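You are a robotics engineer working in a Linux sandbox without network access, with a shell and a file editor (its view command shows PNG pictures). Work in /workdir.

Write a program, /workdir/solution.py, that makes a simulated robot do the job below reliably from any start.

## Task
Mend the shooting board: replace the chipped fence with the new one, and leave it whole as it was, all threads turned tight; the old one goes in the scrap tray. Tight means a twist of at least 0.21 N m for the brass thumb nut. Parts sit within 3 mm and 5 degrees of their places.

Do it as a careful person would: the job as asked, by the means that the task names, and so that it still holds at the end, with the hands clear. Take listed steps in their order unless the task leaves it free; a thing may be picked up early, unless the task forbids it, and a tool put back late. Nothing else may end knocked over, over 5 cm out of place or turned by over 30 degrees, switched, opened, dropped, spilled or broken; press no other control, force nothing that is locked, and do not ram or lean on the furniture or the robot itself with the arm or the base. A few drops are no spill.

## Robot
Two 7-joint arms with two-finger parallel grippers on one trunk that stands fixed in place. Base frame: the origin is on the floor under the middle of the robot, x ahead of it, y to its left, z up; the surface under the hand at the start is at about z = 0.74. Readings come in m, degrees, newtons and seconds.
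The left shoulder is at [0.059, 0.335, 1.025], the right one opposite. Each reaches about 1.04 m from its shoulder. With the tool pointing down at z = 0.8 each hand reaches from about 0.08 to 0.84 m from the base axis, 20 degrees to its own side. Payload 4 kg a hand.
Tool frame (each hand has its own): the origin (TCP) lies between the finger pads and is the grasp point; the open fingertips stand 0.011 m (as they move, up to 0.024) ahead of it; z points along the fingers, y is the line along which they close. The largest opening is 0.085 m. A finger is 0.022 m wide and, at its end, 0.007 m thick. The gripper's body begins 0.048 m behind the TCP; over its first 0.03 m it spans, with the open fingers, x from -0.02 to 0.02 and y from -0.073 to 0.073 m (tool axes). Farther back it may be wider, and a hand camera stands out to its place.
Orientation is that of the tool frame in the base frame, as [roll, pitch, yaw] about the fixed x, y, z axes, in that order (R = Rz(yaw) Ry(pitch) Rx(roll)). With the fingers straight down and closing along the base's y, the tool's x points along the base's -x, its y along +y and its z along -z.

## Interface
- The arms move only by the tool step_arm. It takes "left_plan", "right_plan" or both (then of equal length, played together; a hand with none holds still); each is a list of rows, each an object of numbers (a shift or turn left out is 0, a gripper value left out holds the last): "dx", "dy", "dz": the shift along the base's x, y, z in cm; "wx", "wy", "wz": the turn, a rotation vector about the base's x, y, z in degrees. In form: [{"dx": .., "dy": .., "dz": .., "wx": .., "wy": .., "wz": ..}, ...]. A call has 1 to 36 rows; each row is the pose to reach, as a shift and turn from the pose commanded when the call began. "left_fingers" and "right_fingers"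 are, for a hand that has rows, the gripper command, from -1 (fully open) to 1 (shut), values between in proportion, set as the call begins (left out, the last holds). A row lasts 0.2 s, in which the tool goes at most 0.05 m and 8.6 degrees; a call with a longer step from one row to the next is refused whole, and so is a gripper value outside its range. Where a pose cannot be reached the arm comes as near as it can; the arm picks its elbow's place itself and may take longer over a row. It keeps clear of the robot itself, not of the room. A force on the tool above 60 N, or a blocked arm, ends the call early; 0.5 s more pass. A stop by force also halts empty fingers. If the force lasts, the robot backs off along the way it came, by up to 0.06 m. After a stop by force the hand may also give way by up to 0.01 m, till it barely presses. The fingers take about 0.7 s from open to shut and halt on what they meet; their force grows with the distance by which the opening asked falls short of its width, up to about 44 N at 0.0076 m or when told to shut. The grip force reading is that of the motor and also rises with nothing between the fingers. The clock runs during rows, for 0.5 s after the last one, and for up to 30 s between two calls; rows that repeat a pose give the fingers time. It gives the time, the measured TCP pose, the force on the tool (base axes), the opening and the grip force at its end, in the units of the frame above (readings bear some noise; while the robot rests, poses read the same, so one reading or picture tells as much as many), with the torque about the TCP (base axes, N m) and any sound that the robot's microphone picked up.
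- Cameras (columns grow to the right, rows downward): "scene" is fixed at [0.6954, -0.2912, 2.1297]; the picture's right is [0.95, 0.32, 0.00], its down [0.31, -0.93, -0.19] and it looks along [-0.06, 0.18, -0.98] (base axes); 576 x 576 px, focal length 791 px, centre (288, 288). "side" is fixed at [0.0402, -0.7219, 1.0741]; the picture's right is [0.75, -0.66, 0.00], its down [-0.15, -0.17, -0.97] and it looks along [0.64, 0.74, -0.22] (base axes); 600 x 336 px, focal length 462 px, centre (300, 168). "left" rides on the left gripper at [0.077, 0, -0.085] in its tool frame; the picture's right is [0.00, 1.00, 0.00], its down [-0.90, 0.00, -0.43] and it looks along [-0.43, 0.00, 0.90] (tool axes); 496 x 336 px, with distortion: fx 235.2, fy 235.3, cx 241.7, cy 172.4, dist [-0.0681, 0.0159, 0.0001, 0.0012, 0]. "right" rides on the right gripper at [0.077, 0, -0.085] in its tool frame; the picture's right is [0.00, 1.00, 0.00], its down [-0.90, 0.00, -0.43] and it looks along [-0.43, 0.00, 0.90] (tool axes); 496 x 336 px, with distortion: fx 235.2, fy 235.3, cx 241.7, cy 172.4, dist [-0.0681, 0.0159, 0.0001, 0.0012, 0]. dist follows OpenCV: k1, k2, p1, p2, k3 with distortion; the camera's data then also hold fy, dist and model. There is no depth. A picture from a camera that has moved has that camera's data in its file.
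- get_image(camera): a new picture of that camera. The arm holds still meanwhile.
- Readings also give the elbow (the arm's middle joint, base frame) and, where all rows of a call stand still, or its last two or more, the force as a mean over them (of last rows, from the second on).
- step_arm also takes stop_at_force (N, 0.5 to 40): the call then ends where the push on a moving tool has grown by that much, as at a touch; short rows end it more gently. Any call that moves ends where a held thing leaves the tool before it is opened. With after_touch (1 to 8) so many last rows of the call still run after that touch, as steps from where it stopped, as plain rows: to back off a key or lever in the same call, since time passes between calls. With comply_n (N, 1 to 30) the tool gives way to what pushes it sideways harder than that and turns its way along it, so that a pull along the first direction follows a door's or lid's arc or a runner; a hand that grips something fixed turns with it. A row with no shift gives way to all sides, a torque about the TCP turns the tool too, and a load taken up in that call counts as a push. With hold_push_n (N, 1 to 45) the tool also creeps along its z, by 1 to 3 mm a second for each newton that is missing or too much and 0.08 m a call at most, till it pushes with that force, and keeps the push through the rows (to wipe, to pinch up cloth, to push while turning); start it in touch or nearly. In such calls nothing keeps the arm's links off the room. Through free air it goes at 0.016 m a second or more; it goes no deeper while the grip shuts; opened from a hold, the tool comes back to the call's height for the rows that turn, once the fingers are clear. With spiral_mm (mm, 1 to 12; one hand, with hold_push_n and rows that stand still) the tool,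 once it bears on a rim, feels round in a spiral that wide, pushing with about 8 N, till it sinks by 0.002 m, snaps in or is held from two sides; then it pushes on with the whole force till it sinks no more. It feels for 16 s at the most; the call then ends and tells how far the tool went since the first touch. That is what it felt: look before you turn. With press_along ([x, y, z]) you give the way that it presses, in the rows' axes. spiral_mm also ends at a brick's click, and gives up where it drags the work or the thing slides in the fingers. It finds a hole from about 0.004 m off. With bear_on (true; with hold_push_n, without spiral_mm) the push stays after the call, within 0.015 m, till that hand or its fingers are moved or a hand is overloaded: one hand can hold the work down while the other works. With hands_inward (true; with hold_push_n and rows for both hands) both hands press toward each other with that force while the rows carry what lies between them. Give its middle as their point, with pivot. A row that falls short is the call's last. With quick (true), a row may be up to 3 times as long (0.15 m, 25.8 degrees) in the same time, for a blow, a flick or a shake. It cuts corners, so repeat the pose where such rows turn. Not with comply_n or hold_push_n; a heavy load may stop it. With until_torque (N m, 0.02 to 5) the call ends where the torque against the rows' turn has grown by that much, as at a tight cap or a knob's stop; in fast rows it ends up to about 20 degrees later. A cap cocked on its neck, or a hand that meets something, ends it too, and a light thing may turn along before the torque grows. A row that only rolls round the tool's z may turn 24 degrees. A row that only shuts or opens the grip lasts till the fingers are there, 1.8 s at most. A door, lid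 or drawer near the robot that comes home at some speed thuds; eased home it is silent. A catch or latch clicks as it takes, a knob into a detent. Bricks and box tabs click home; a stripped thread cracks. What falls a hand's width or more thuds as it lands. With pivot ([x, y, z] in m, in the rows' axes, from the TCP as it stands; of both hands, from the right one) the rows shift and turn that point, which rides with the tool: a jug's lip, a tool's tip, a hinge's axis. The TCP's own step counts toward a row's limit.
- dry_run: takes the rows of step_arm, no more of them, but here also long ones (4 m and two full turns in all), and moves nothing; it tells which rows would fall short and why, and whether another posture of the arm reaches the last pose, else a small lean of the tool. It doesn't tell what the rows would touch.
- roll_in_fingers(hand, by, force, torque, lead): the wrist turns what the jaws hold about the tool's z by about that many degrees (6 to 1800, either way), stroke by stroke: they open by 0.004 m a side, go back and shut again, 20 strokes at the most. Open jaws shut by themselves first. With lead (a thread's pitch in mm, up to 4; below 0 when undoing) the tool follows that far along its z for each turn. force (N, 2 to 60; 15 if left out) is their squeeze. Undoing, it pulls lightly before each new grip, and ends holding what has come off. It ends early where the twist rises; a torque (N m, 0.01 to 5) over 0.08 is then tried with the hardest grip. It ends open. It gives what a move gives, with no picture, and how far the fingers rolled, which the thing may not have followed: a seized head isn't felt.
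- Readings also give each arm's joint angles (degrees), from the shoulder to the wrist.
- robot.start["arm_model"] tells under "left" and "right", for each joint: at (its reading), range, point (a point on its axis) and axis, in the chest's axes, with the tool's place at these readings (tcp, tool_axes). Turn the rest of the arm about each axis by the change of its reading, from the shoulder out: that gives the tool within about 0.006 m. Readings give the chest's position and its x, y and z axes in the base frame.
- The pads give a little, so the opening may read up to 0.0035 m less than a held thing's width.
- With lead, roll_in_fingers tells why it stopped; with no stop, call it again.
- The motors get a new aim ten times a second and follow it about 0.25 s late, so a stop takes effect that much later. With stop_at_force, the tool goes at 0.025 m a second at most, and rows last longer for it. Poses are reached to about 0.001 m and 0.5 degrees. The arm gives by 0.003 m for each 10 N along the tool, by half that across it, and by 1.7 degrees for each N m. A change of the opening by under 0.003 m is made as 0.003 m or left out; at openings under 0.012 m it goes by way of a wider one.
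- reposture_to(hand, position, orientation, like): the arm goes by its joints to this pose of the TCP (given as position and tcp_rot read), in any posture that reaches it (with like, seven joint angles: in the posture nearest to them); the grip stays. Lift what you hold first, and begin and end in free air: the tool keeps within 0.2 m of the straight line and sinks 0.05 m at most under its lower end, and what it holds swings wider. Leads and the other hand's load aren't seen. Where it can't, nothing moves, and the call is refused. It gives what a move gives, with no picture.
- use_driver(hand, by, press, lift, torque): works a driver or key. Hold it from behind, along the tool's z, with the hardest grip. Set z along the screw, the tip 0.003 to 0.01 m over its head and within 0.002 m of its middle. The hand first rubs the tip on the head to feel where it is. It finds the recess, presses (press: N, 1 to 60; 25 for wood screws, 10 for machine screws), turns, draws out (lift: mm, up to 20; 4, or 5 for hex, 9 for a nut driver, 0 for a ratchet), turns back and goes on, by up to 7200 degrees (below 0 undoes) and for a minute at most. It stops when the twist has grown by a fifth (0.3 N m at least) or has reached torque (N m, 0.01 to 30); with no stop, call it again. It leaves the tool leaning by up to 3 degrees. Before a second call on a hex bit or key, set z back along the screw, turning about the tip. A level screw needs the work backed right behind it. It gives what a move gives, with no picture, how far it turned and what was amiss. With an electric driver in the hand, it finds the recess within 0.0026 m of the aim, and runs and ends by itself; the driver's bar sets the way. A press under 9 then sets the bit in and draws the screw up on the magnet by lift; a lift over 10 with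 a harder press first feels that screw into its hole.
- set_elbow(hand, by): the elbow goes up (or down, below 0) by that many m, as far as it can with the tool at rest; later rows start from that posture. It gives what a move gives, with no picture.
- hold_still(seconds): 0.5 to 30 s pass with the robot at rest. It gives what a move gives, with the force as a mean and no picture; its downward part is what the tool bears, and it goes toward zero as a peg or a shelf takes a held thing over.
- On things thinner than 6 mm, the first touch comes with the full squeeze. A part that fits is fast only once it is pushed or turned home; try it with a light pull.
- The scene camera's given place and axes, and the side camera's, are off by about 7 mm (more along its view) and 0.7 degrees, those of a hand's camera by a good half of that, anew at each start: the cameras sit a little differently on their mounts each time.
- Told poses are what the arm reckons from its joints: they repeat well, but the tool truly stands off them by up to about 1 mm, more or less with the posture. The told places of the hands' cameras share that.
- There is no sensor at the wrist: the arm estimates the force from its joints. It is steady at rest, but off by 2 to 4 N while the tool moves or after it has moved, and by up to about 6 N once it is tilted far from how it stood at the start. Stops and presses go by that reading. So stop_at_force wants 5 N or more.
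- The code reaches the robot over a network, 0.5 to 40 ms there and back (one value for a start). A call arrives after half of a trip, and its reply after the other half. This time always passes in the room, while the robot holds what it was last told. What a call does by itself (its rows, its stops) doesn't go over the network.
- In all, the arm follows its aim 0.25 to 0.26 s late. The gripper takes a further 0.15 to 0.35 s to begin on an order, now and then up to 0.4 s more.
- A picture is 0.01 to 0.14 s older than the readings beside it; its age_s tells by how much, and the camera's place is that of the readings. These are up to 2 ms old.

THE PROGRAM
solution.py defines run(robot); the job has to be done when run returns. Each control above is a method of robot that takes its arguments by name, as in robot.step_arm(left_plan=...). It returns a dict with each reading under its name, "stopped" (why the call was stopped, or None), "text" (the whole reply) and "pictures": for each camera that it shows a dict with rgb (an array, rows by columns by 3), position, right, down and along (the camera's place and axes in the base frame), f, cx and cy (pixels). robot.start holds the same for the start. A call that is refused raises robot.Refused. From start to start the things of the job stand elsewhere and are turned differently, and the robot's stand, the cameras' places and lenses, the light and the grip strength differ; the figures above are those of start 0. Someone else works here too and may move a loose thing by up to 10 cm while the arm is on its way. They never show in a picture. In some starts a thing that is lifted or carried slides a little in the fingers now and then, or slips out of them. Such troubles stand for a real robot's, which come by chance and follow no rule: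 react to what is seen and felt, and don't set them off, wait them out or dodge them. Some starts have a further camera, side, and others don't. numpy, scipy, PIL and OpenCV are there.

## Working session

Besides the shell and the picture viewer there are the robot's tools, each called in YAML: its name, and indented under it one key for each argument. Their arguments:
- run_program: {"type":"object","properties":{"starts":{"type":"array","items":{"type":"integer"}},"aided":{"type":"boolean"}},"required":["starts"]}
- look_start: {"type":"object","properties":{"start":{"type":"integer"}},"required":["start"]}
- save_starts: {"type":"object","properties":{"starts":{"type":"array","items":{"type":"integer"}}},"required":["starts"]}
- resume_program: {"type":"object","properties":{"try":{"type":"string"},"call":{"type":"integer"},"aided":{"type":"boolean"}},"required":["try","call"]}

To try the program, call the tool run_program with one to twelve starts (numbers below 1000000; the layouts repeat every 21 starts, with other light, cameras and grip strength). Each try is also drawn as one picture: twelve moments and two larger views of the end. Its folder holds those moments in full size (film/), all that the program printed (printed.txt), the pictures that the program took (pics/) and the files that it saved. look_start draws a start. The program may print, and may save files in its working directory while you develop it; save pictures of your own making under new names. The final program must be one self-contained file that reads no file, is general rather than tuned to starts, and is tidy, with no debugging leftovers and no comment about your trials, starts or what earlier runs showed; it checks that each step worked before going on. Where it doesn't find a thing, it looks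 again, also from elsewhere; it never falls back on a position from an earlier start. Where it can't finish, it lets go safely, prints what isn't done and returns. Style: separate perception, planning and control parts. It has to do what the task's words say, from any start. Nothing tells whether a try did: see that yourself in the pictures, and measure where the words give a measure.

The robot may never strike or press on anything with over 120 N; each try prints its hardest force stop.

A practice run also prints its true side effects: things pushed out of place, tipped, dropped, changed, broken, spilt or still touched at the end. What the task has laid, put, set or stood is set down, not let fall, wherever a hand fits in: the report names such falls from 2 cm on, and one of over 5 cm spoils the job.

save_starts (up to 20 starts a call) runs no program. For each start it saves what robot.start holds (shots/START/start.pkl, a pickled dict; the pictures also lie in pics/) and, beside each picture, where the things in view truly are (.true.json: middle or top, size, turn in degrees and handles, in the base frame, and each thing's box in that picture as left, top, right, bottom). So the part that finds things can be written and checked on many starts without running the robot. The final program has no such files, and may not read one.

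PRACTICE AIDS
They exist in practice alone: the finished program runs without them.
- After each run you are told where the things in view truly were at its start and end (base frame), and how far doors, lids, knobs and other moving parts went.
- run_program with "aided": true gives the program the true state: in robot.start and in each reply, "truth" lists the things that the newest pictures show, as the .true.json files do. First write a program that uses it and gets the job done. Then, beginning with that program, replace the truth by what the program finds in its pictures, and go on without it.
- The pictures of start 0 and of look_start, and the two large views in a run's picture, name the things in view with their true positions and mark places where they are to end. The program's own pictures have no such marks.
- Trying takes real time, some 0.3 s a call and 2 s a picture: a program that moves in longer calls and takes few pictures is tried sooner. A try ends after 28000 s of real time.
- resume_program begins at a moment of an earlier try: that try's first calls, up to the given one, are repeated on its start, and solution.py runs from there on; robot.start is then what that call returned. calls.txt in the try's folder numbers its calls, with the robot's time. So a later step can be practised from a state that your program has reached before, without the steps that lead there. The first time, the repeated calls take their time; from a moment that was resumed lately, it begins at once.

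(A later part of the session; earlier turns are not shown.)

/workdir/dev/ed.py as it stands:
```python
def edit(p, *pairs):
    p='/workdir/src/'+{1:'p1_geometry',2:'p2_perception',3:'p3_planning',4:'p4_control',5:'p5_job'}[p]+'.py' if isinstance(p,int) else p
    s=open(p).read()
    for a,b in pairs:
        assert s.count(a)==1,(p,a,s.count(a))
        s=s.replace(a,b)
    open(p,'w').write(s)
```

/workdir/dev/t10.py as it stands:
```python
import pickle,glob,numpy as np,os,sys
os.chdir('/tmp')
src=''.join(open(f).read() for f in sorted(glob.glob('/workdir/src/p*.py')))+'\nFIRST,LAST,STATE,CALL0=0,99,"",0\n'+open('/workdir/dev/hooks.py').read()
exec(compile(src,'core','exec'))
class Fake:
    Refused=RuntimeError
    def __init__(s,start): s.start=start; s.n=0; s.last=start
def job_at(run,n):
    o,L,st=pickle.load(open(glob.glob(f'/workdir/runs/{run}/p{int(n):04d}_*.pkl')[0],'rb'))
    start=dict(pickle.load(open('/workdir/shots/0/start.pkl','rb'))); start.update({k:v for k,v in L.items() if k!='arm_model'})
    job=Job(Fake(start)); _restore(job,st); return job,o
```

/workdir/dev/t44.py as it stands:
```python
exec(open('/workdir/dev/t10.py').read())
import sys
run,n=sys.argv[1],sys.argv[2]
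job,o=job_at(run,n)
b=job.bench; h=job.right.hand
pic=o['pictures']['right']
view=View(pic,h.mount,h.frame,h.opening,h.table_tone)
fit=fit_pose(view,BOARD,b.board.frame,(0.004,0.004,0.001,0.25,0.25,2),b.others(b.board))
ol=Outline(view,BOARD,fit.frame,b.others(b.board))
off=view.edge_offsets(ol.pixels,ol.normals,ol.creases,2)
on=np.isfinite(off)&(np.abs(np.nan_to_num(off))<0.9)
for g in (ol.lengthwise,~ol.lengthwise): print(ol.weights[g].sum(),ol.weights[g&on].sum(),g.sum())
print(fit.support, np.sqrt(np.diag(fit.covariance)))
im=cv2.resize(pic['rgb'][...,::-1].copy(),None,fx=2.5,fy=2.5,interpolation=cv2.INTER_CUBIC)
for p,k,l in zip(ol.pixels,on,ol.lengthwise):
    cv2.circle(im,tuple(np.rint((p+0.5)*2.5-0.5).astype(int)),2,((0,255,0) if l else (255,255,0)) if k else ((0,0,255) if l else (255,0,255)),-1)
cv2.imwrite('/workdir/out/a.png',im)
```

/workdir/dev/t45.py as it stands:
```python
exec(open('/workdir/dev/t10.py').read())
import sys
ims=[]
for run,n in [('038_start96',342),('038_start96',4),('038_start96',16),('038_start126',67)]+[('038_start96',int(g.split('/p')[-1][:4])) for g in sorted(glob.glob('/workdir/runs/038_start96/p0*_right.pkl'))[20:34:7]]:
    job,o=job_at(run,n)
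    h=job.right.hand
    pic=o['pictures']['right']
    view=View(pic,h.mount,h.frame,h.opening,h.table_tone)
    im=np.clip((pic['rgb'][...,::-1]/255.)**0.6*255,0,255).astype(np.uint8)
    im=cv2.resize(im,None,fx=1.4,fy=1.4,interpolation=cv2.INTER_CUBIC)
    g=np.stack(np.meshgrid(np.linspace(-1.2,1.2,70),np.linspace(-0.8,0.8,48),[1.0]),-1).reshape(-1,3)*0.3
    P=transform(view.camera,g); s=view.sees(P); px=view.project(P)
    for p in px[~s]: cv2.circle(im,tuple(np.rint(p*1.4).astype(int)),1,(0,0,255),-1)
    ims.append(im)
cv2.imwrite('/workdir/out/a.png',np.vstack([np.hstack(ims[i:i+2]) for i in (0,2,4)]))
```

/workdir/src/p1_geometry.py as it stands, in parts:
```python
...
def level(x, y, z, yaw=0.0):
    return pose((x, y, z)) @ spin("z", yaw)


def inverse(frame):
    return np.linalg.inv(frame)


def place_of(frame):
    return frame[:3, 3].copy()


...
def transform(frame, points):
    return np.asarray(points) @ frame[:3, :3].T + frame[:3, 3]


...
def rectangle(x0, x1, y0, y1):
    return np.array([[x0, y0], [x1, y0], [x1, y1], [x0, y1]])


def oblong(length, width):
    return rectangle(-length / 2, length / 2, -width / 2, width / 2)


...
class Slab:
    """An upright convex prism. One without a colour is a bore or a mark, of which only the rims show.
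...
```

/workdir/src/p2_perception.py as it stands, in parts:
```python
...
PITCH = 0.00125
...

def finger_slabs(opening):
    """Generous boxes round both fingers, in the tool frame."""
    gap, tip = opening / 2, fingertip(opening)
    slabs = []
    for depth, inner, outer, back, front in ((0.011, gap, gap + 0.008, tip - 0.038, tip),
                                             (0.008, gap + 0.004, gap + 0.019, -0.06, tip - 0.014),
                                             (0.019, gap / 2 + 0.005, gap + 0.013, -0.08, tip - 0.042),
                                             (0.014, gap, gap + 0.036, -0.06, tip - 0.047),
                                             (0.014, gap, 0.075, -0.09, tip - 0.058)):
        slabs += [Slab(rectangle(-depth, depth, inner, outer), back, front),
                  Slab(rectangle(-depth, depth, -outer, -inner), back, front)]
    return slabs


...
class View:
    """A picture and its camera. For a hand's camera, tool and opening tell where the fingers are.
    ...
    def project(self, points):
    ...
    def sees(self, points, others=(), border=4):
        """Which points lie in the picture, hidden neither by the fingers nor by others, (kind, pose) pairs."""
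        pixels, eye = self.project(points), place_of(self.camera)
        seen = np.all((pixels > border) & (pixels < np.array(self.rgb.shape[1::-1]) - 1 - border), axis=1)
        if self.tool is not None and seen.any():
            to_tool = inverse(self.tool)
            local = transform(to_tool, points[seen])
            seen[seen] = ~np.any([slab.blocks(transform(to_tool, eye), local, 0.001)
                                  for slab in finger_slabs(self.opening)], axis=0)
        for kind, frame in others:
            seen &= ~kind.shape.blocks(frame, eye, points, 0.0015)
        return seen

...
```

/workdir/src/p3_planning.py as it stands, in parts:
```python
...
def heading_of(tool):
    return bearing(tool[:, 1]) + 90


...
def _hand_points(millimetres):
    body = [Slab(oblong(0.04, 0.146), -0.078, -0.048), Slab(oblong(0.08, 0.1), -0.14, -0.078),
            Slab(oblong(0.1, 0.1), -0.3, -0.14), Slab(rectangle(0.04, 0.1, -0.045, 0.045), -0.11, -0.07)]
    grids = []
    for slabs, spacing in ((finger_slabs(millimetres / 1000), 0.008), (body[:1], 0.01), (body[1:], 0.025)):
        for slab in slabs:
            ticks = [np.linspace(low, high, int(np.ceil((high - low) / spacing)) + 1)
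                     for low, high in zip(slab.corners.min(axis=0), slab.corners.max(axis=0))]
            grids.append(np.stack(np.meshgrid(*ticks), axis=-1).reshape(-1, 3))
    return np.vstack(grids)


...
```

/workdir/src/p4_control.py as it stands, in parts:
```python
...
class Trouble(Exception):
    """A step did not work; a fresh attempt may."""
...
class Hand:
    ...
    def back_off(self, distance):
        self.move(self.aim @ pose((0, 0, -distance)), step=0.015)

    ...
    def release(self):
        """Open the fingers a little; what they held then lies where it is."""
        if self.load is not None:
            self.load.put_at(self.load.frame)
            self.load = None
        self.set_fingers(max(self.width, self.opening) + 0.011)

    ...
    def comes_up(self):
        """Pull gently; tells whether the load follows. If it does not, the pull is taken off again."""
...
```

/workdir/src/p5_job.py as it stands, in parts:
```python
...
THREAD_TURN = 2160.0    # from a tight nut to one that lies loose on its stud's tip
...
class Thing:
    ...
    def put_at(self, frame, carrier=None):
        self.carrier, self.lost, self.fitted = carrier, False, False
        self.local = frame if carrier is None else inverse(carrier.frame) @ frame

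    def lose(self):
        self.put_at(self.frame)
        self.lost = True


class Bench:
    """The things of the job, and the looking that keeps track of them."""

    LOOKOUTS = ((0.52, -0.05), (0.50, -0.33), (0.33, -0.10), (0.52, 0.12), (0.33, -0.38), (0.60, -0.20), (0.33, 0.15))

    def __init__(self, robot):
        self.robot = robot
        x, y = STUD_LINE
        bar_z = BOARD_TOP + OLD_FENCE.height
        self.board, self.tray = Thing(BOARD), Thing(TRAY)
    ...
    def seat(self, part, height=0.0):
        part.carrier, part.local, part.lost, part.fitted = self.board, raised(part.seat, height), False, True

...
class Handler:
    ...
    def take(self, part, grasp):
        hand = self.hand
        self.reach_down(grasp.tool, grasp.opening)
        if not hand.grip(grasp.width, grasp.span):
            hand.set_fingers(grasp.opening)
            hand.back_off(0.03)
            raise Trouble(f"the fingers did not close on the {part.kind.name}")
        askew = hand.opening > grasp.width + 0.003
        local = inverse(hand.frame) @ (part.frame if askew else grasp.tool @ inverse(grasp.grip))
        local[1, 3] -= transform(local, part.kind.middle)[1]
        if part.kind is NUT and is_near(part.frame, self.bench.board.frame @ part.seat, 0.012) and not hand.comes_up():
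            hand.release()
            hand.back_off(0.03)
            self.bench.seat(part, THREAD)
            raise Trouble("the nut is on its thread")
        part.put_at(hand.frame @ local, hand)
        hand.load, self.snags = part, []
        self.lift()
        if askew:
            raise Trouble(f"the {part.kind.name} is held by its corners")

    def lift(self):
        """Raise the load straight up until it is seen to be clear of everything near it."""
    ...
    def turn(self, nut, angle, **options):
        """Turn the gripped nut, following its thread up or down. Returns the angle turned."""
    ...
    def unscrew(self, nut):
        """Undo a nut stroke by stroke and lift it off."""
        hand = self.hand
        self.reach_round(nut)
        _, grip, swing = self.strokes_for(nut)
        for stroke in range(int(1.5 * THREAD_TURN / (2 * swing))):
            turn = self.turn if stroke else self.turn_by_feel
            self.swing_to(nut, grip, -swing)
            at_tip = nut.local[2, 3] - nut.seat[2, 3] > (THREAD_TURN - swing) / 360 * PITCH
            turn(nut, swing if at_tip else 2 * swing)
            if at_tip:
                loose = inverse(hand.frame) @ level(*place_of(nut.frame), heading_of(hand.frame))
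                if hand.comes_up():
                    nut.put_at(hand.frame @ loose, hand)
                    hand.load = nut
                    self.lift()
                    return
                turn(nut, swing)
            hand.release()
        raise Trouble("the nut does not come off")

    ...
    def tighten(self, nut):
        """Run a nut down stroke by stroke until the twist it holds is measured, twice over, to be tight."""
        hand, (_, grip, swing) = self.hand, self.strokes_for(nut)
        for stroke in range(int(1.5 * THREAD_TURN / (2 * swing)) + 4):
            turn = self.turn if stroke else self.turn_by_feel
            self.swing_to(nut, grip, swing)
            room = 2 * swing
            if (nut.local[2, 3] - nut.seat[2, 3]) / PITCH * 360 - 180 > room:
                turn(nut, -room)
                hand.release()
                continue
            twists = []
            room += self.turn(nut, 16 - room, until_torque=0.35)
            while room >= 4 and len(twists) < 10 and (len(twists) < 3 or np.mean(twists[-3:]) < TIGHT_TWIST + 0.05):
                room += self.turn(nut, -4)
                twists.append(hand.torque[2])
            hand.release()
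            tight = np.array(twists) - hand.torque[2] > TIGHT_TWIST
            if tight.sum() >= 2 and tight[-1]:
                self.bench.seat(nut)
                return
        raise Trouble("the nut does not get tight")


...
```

View /workdir/out/a.png

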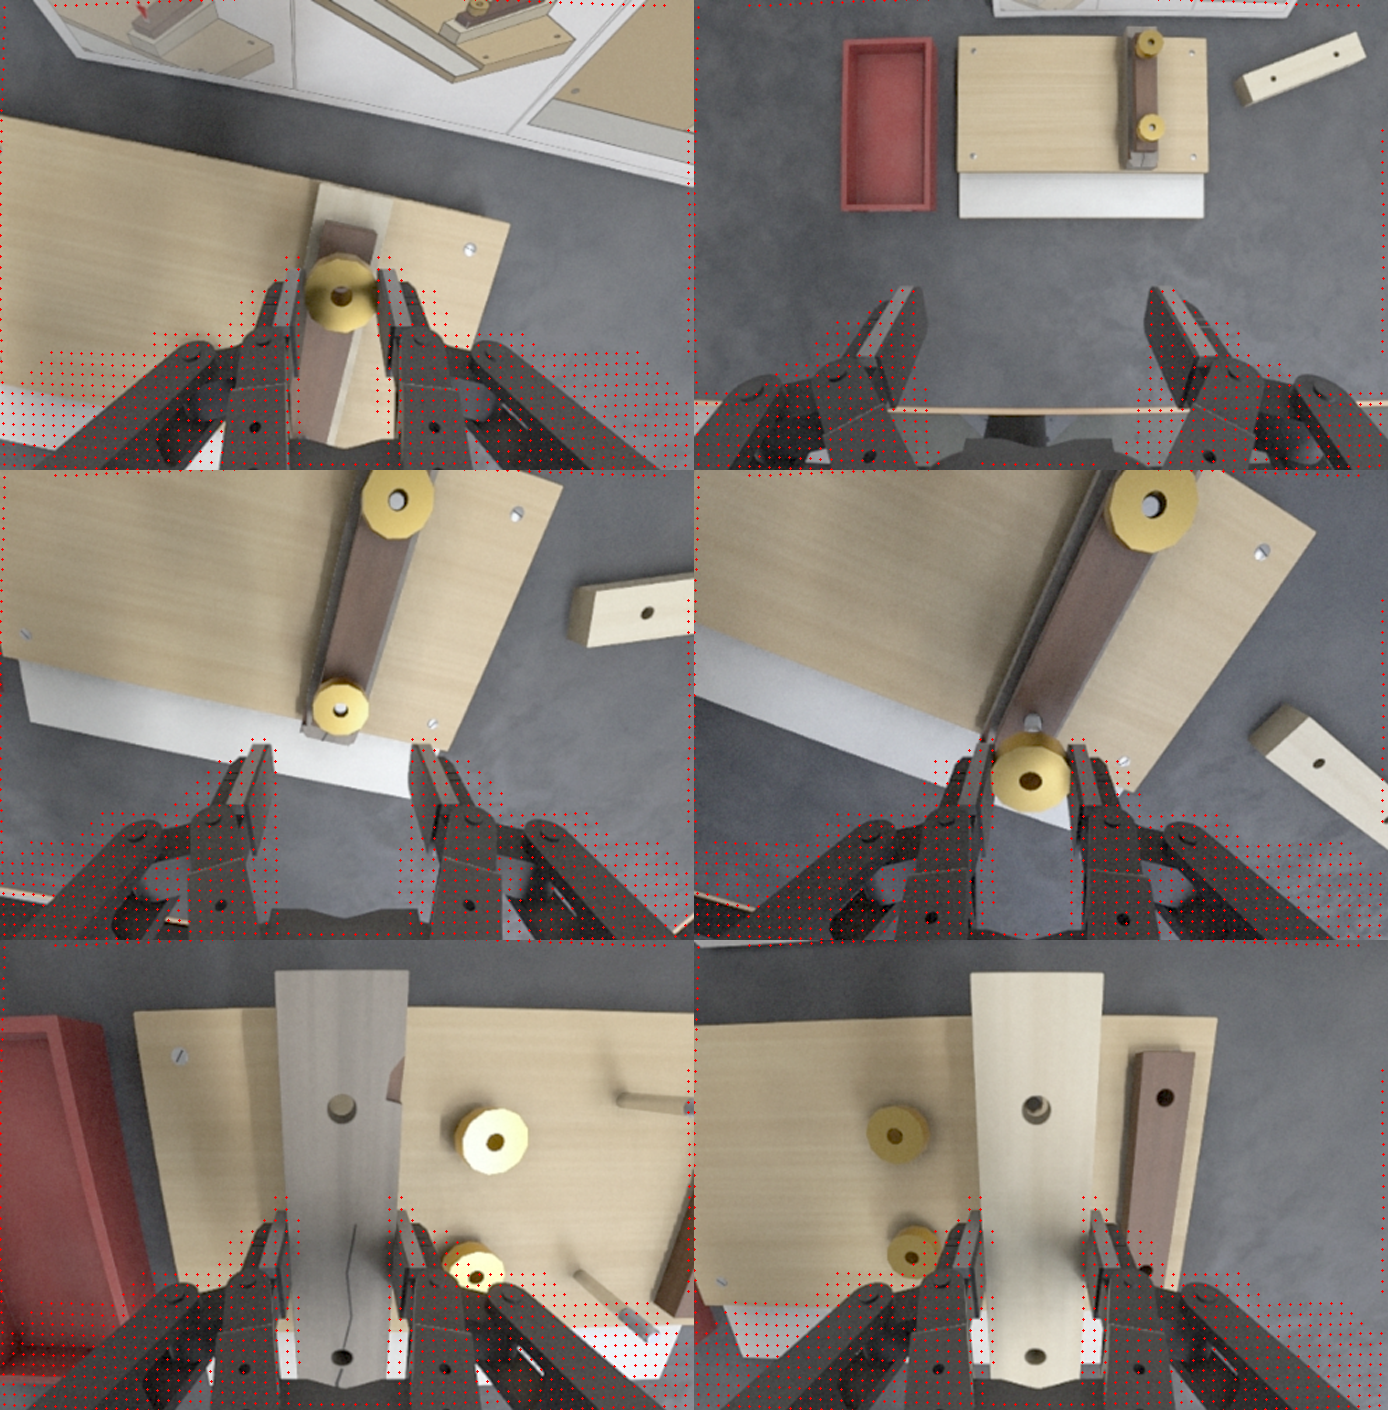

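```bash
cd /workdir && python3 - <<'EOF'
exec(open('/workdir/dev/ed.py').read())
edit(2,('''def finger_slabs(opening):
''','''PALM = Slab(oblong(0.04, 0.146), -0.078, -0.046)    # in the tool frame


def finger_slabs(opening):
'''),
('''for slab in finger_slabs(self.opening)], axis=0)''','''for slab in (PALM, *finger_slabs(self.opening))], axis=0)'''),
('''hidden neither by the fingers nor by others''','''hidden neither by the gripper nor by others'''))
edit(3,('''    body = [Slab(oblong(0.04, 0.146), -0.078, -0.048), Slab(oblong(0.08, 0.1), -0.14, -0.078),
            Slab(oblong(0.1, 0.1), -0.3, -0.14), Slab(rectangle(0.04, 0.1, -0.045, 0.045), -0.11, -0.07)]
''','''    body = [Slab(oblong(0.08, 0.1), -0.14, -0.078), Slab(oblong(0.1, 0.1), -0.3, -0.14),
            Slab(rectangle(0.04, 0.1, -0.045, 0.045), -0.11, -0.07)]
'''),('''(body[:1], 0.01), (body[1:], 0.025))''','''([PALM], 0.01), (body, 0.025))'''))
EOF
sed -i 's/PALM = Slab(oblong(0.04, 0.146), -0.078, -0.046)/PALM = Slab(oblong(0.04, 0.146), -0.078, -0.048)/' src/p2_perception.py
sed -n 84,97p src/p2_perception.py; python3 dev/t45.py; python3 - <<'EOF'
import cv2
im=cv2.imread('/workdir/out/a.png')
cv2.imwrite('/workdir/out/b.png',np.vstack([im[370:470],im[840:940],im[1310:1410]]) if (np:=__import__('numpy')) else 0)
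EOF
python3 dev/t44.py 038_start96 342
```

```text
BOARD, TRAY, NUT = shooting_board(), scrap_tray(), thumb_nut()
OLD_FENCE = drilled_block("chipped fence", (0.178, 0.038, 0.024), "grey")
NEW_FENCE = drilled_block("new fence", (0.178, 0.038, 0.024), "pale")
BAR = drilled_block("clamping bar", (0.144, 0.026, 0.014), "brown")


def fingertip(opening):
    """How far the fingertips stand ahead of the TCP; they swing forward as they close."""
    return np.sqrt(0.0573 ** 2 - (opening / 2 - 0.0054) ** 2) - 0.0328


PALM = Slab(oblong(0.04, 0.146), -0.078, -0.048)    # in the tool frame


20.0 19.0 23
13.86 13.59 160
0.95 [0.00027486 0.00065218 0.00097991 0.24662235 0.23576943 0.11695772]
```

View /workdir/out/b.png

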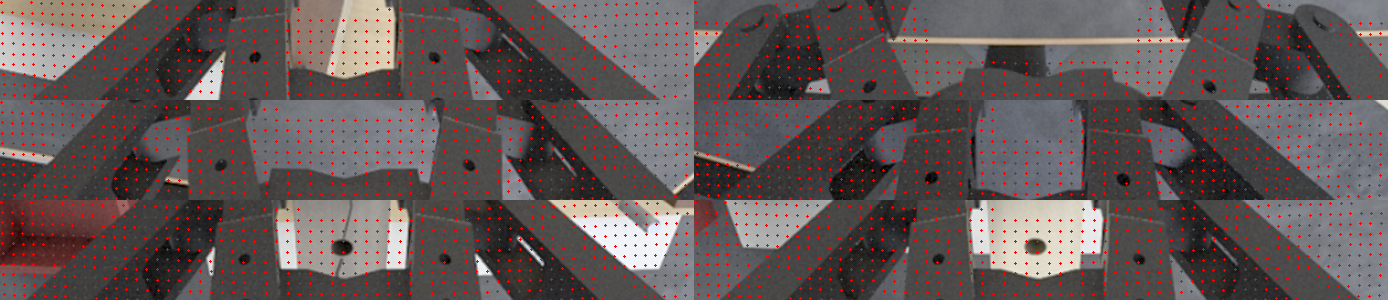

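```bash
cd /workdir && grep -n "class Slab" -A42 src/p1_geometry.py src/p2_perception.py | cut -d- -f3-; grep -n "def oblong" -A5 src/p*.py
```

```text
src/p1_geometry.py:124:class Slab:
    """An upright convex prism. One without a colour is a bore or a mark, of which only the rims show.

    weight is how much its edges count when it is looked for in a picture.
    """

    def __init__(self, polygon, bottom, top, colour=None, weight=1.0):
        self.polygon, self.bottom, self.top, self.colour, self.weight = polygon, bottom, top, colour, weight
        self.corners = np.array([(*corner, z) for z in (bottom, top) for corner in polygon])
        outward, offsets = half_planes(polygon)
        self.normals = np.vstack([np.column_stack([outward, np.zeros(len(outward))]), UP, -UP])
        self.offsets = np.concatenate([offsets, [top, -bottom]])

    def edges(self):
        """Each edge's start and run, the normals of the two faces that meet in it and their runs from it."""
        count, rise = len(self.polygon), UP * (self.top - self.bottom)
        feet, breadth = self.corners[:count], np.ptp(self.polygon, axis=0).min()
        for index, foot in enumerate(feet):
            run, side = feet[(index + 1) % count] - foot, self.normals[index]
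            for start, cap, wall in ((foot, -UP, rise), (foot + rise, UP, -rise)):
                yield start, run, (cap, side if self.colour else cap), (-side * breadth, wall)
            if self.colour:
                yield foot, rise, (self.normals[(index - 1) % count], side), (feet[index - 1] - foot, run)

    def blocks(self, eye, points, margin):
        """Which lines of sight from eye to points pass through the slab, grown by margin."""
        rate = (points - eye) @ self.normals.T
        rate[np.abs(rate) < 1e-12] = 1e-12
        crossing = (self.offsets + margin - self.normals @ eye) / rate
        enter = np.where(rate < 0, crossing, 0.0).max(axis=1)
        leave = np.where(rate > 0, crossing, 1.0).min(axis=1)
        return np.maximum(enter, 0.0) < np.minimum(leave, 1.0)


class Shape:
    """Slabs, with points sampled along their edges."""

    def __init__(self, slabs, spacing):
        self.solids = [slab for slab in slabs if slab.colour]
        self.corners = np.vstack([slab.corners for slab in self.solids])
        samples = []
        for slab in slabs:
            for start, run, faces, spans in slab.edges():
src/p1_geometry.py:97:def oblong(length, width):
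src/p1_geometry.py-98-    return rectangle(-length / 2, length / 2, -width / 2, width / 2)
src/p1_geometry.py-99-
src/p1_geometry.py-100-
src/p1_geometry.py-101-def circle(radius, centre=(0, 0), corners=24):
src/p1_geometry.py-102-    angles = np.linspace(0, 2 * np.pi, corners, endpoint=False)
```

View /workdir/out/a.png

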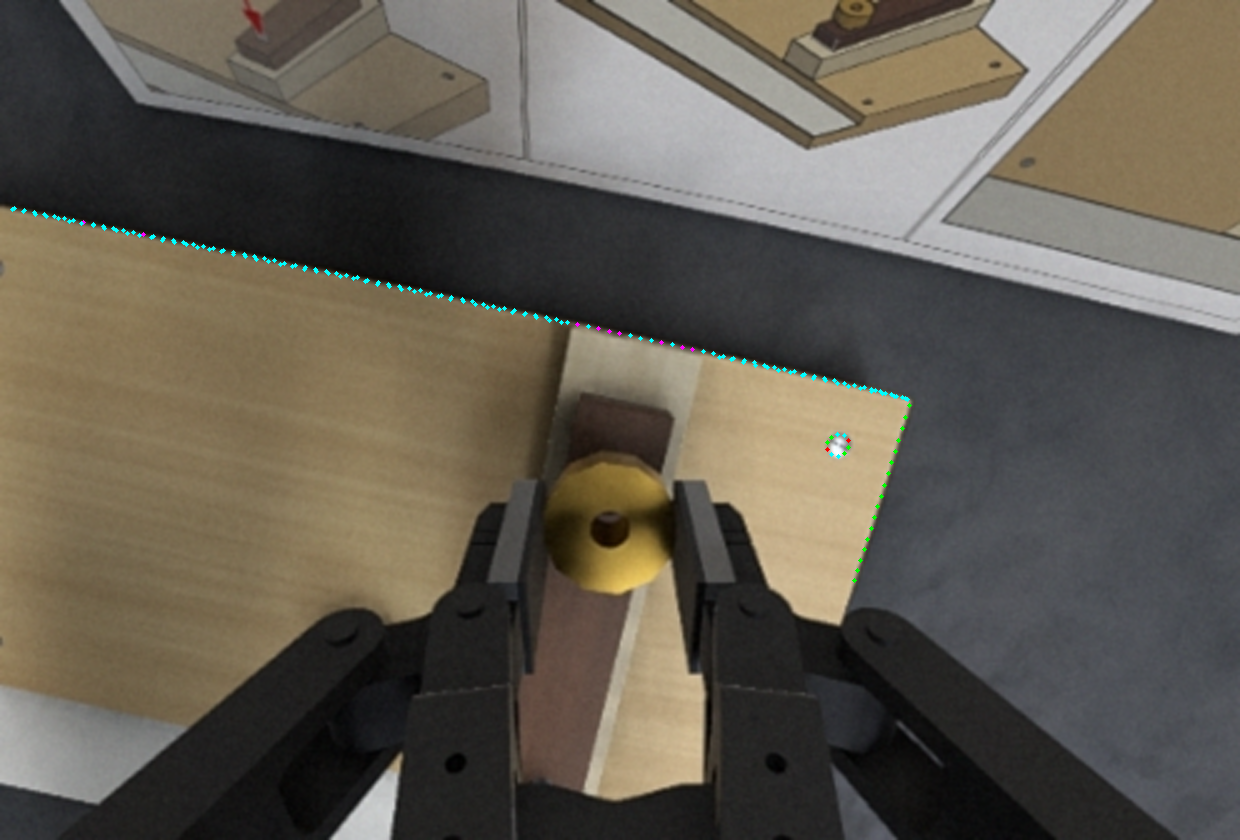

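```bash
cd /workdir && python3 dev/t45.py; grep -n "PALM" src/*.py
```

```text
src/p2_perception.py:95:PALM = Slab(oblong(0.04, 0.146), -0.078, -0.048)    # in the tool frame
src/p2_perception.py:169:                                  for slab in (PALM, *finger_slabs(self.opening))], axis=0)
src/p3_planning.py:36:    for slabs, spacing in ((finger_slabs(millimetres / 1000), 0.008), ([PALM], 0.01), (body, 0.025)):
```

View /workdir/out/a.png

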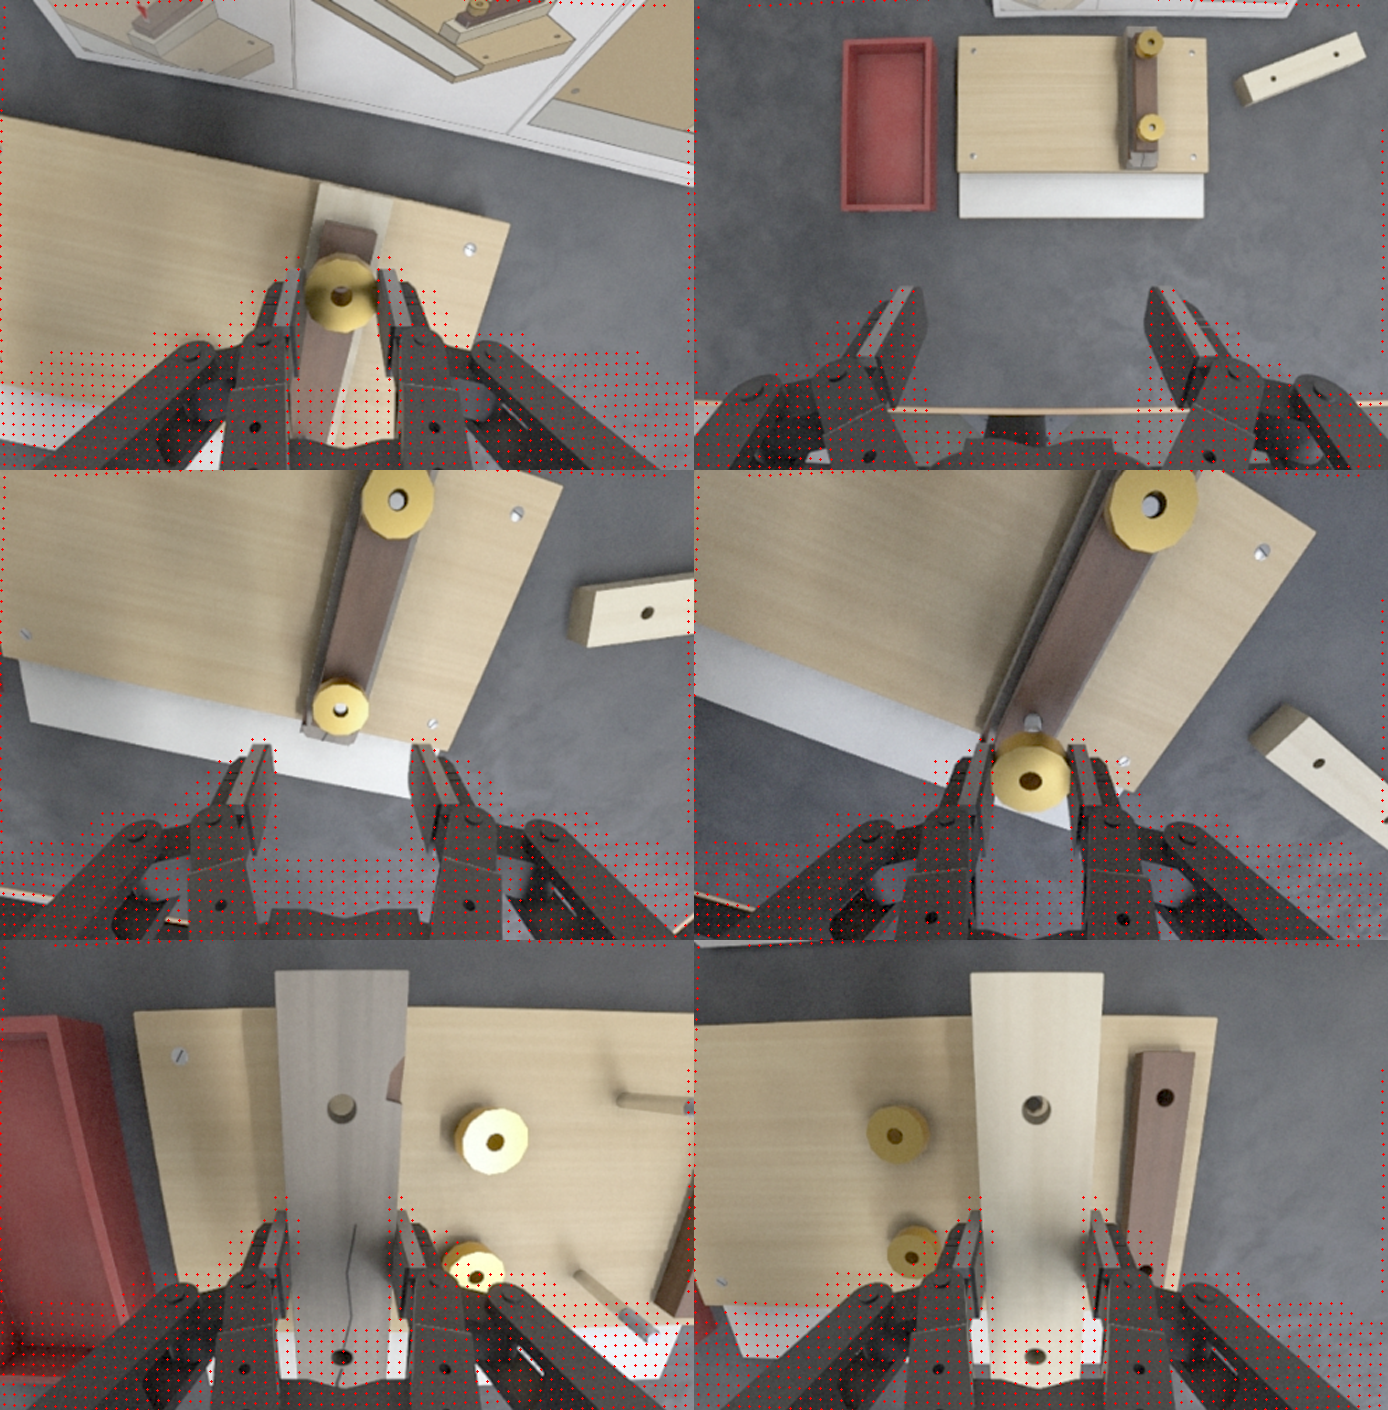

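```bash
cd /workdir && cat > dev/t46.py <<'EOF'
exec(open('/workdir/dev/t10.py').read())
import sys
np.set_printoptions(precision=4,suppress=True)
for run in sorted(glob.glob('/workdir/runs/038_*')):
    run=os.path.basename(run)
    for n in (4,16):
        try: job,o=job_at(run,n)
        except IndexError: continue
        h=job.right.hand
        pic=o['pictures']['right']
        view=View(pic,h.mount,h.frame,h.opening,h.table_tone)
        g=cv2.GaussianBlur(view.rgb.mean(axis=2),(0,0),1)
        pts=transform(h.frame,np.array([[0.02,0.012,-0.048],[0.02,-0.012,-0.048]]))
        px=view.project(pts)
        c=int(px[0,0]); col=g[250:,c]
        print(run,n,place_of(inverse(h.frame)@view.camera),view.focal[0].round(),px[:,1].round(), 250+np.argmin(np.diff(col)))
EOF
python3 dev/t46.py
```

```text
038_start126 4 [ 0.0756  0.0004 -0.0847] 235.0 [311. 311.] 320
038_start126 16 [ 0.075   0.0011 -0.0879] 235.0 [297. 296.] 328
038_start127 4 [ 0.0756  0.0003 -0.0846] 235.0 [311. 311.] 323
038_start127 16 [ 0.0757  0.0004 -0.085 ] 235.0 [308. 308.] 308
038_start135 4 [ 0.0763 -0.0014 -0.0844] 235.0 [313. 313.] 301
038_start135 16 [ 0.0778 -0.0031 -0.085 ] 235.0 [315. 315.] 333
038_start76 4 [ 0.0765 -0.0015 -0.0842] 235.0 [315. 315.] 321
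038_start76 16 [ 0.0797  0.001  -0.0906] 235.0 [299. 299.] 323
038_start80 4 [ 0.0764 -0.0009 -0.0842] 235.0 [314. 314.] 323
038_start80 16 [ 0.0759 -0.0027 -0.0892] 235.0 [295. 294.] 324
038_start87 4 [ 0.0776  0.0003 -0.0837] 235.0 [320. 319.] 299
038_start87 16 [ 0.0802 -0.0008 -0.0871] 235.0 [313. 313.] 333
038_start88 4 [ 0.0758  0.0002 -0.0845] 235.0 [311. 311.] 328
038_start88 16 [ 0.0702  0.0006 -0.0852] 235.0 [294. 294.] 328
038_start89 4 [ 0.0781  0.0003 -0.0836] 235.0 [321. 320.] 261
038_start89 16 [ 0.0742  0.0011 -0.0812] 235.0 [320. 319.] 316
038_start90 4 [ 0.0766 -0.0013 -0.0835] 235.0 [317. 317.] 300
038_start90 16 [ 0.0828  0.0001 -0.085 ] 235.0 [326. 326.] 253
038_start93 4 [ 0.0766  0.0015 -0.0838] 235.0 [316. 316.] 297
038_start93 16 [ 0.079   0.0038 -0.0913] 235.0 [295. 295.] 319
038_start96 4 [ 0.0757  0.     -0.0846] 235.0 [312. 311.] 295
038_start96 16 [ 0.0756 -0.0013 -0.093 ] 235.0 [281. 281.] 312
038_start97 4 [ 0.0757 -0.     -0.0846] 235.0 [311. 311.] 322
038_start97 16 [ 0.0716  0.002  -0.084 ] 235.0 [302. 302.] 333
```

```bash
cd /workdir && cp old/src_035/p2_perception.py old/src_035/p3_planning.py src/ && python3 - <<'EOF'
exec(open('/workdir/dev/ed.py').read())
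edit(2,('''        if self.tool is not None and seen.any():
            to_tool = inverse(self.tool)
''','''        if self.tool is not None:
            seen &= pixels[:, 1] < self.centre[1] + PALM_EDGE * self.focal[1]
            to_tool = inverse(self.tool)
'''),
('''hidden neither by the fingers nor by others''','''hidden neither by the gripper nor by others'''))
edit(5,('''            hand.release()
            hand.back_off(0.03)
            raise Trouble("the fingers did not close on the nut")
''','''            hand.release()
            hand.back_off(0.03)
            nut.lose()
            raise Trouble("the fingers did not close on the nut")
'''),
('''            at_tip = nut.local[2, 3] - nut.seat[2, 3] > (THREAD_TURN - swing) / 360 * PITCH
            turn(nut, swing if at_tip else 2 * swing)
            if at_tip:
                loose = inverse(hand.frame) @ level(*place_of(nut.frame), heading_of(hand.frame))
                if hand.comes_up():
                    nut.put_at(hand.frame @ loose, hand)
                    hand.load = nut
                    self.lift()
                    return
                turn(nut, swing)
            hand.release()
''','''            held = inverse(hand.frame) @ level(*place_of(nut.frame), heading_of(hand.frame))
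            near_tip = turn_left(nut) > THREAD_TURN - 2 * swing - 90
            for angle in (swing, swing) if near_tip else (2 * swing,):
                turn(nut, angle)
                if near_tip and hand.comes_up():
                    nut.put_at(hand.frame @ held, hand)
                    hand.load = nut
                    self.lift()
                    return
            hand.release()
'''))
EOF
sed -n 1,30p src/p2_perception.py; grep -n "def strokes_for" -A22 src/p3_planning.py
```

```text
# ======================================================================================================
# Perception
# ======================================================================================================

# Surfaces as log brightness, log red/green and log green/blue, each less that of the table top.
PALETTE = {
    "table": (0.0, 0.0, 0.0),
    "wood": (0.75, 0.165, 0.34),
    "white": (1.05, 0.02, 0.06),
    "pale": (1.05, 0.08, 0.20),
    "grey": (0.25, 0.07, 0.14),
    "brown": (0.0, 0.30, 0.25),
    "brass": (0.4, 0.23, 0.72),
    "red": (0.1, 0.85, 0.07),
}
GLARING = ("wood", "white", "pale", "brass")    # bright or shiny enough to be overexposed
GAMMA = 2.2
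PALETTE_SPREAD = np.array([0.4, 0.05, 0.07])
WORK_AREA = ((0.15, 1.05), (-0.75, 0.6))
STUD_SPAN = 0.10
STUD_LINE = (0.03, -0.07)    # the middle between the studs, in the board's frame
STUD_TOP = 0.082
BOARD_TOP = 0.032
TRAY_FLOOR = 0.006
PITCH = 0.00125
COLLAR = 0.006               # height of the narrow collar under a thumb nut's head
NUT_TILTS = (0, 46, 90, 180)    # a nut rests upright, on collar and rim, on its rim or upside down

100:    def strokes_for(self, frame):
101-        """The lean and grip for turning a nut at this pose, and how far the hand can swing either way."""
102-        for lean in (0, 15, 25):
103-            grip = tool_round(NUT.middle, 0, lean, NUT.width)
104-            middle = self.handiest(NUT, frame, grip)
105-            swings = [swing for swing in range(45, 121, 5)
106-                      if self.reaches(raised(middle, 0.01) @ spin("z", swing) @ grip)]
107-            if swings and self.can_work(middle @ grip):
108-                return lean, grip, max(swings)
109-        return None
110-
111-
112-def has_room(arm, tool, width, terrain, margin=0.002, gap=0.002):
113-    """Whether a hand that holds something this wide can come down to within gap of this pose and let go there."""
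114-    return arm.can_work(tool) and terrain.rise_for(transform(tool, hand_points(width + 0.01)), margin) < gap
115-
116-
117-def tool_to_place(arm, kind, frame, grip, width, terrain, gap=0.002):
118-    """A tool pose that sets a held thing down at this pose or at one that looks the same; None if there is none."""
119-    tools = (place @ grip for place in (arm.handiest(kind, frame, grip), frame))
120-    return next((tool for tool in tools if has_room(arm, tool, width, terrain, gap=gap)), None)
121-
122-
```

```bash
cd /workdir && python3 - <<'EOF'
exec(open('/workdir/dev/ed.py').read())
edit(2,('''WORK_AREA = ((0.15''','''PALM_EDGE = 0.56             # in a hand's picture the palm begins this many focal lengths below the centre
WORK_AREA = ((0.15'''))
edit(5,('''            near_tip = turn_left(nut) > THREAD_TURN - 2 * swing - 90
            for angle in (swing, swing) if near_tip else (2 * swing,):
                turn(nut, angle)
                if near_tip and hand.comes_up():
''','''            for angle in (swing, swing) if turn_to_seat(nut) + swing > THREAD_TURN - 10 else (2 * swing,):
                turn(nut, angle)
                if turn_to_seat(nut) > THREAD_TURN - 10 and hand.comes_up():
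'''),
('''"""Undo a nut stroke by stroke and lift it off."""''','''"""Undo a nut stroke by stroke and lift it off. At the stud's tip it is let go only if a pull shows it fast."""'''),
('''            if (nut.local[2, 3] - nut.seat[2, 3]) / PITCH * 360 - 180 > room:''','''            if turn_to_seat(nut) - 180 > room:'''),
('''class Bench:
''','''def turn_to_seat(nut):
    """How many degrees a nut on its thread is believed to be from tight."""
    return (nut.local[2, 3] - nut.seat[2, 3]) / PITCH * 360


class Bench:
'''))
EOF
awk 'length>120' src/*.py; python3 dev/t44.py 038_start96 342; grep -n "def unscrew" -A22 src/p5_job.py; python3 - <<'EOF'
exec(open('/workdir/dev/t10.py').read())
job,o=job_at('038_start96',342)
h=job.right.hand
view=View(o['pictures']['right'],h.mount,h.frame,h.opening,h.table_tone)
print(view.sees(np.array([[5.,5,5]])), view.sees(np.zeros((0,3))))
EOF
```

```text
20.0 19.0 23
14.859999999999998 14.5 161
0.95 [0.00027091 0.00062679 0.0007414  0.22626878 0.23315336 0.11602573]
541:    def unscrew(self, nut):
542-        """Undo a nut stroke by stroke and lift it off. At the stud's tip it is let go only if a pull shows it fast."""
543-        hand = self.hand
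544-        self.reach_round(nut)
545-        _, grip, swing = self.strokes_for(nut)
546-        for stroke in range(int(1.5 * THREAD_TURN / (2 * swing))):
547-            turn = self.turn if stroke else self.turn_by_feel
548-            self.swing_to(nut, grip, -swing)
549-            held = inverse(hand.frame) @ level(*place_of(nut.frame), heading_of(hand.frame))
550-            for angle in (swing, swing) if turn_to_seat(nut) + swing > THREAD_TURN - 10 else (2 * swing,):
551-                turn(nut, angle)
552-                if turn_to_seat(nut) > THREAD_TURN - 10 and hand.comes_up():
553-                    nut.put_at(hand.frame @ held, hand)
554-                    hand.load = nut
555-                    self.lift()
556-                    return
557-            hand.release()
558-        raise Trouble("the nut does not come off")
559-
560-    def start_thread(self, nut):
561-        """Put the held nut on its stud's tip and turn it until a pull shows that the thread has caught."""
562-        hand, swing = self.hand, min(self.strokes_for(nut)[2], 70)
563-        for _ in range(4):
[False] []
```

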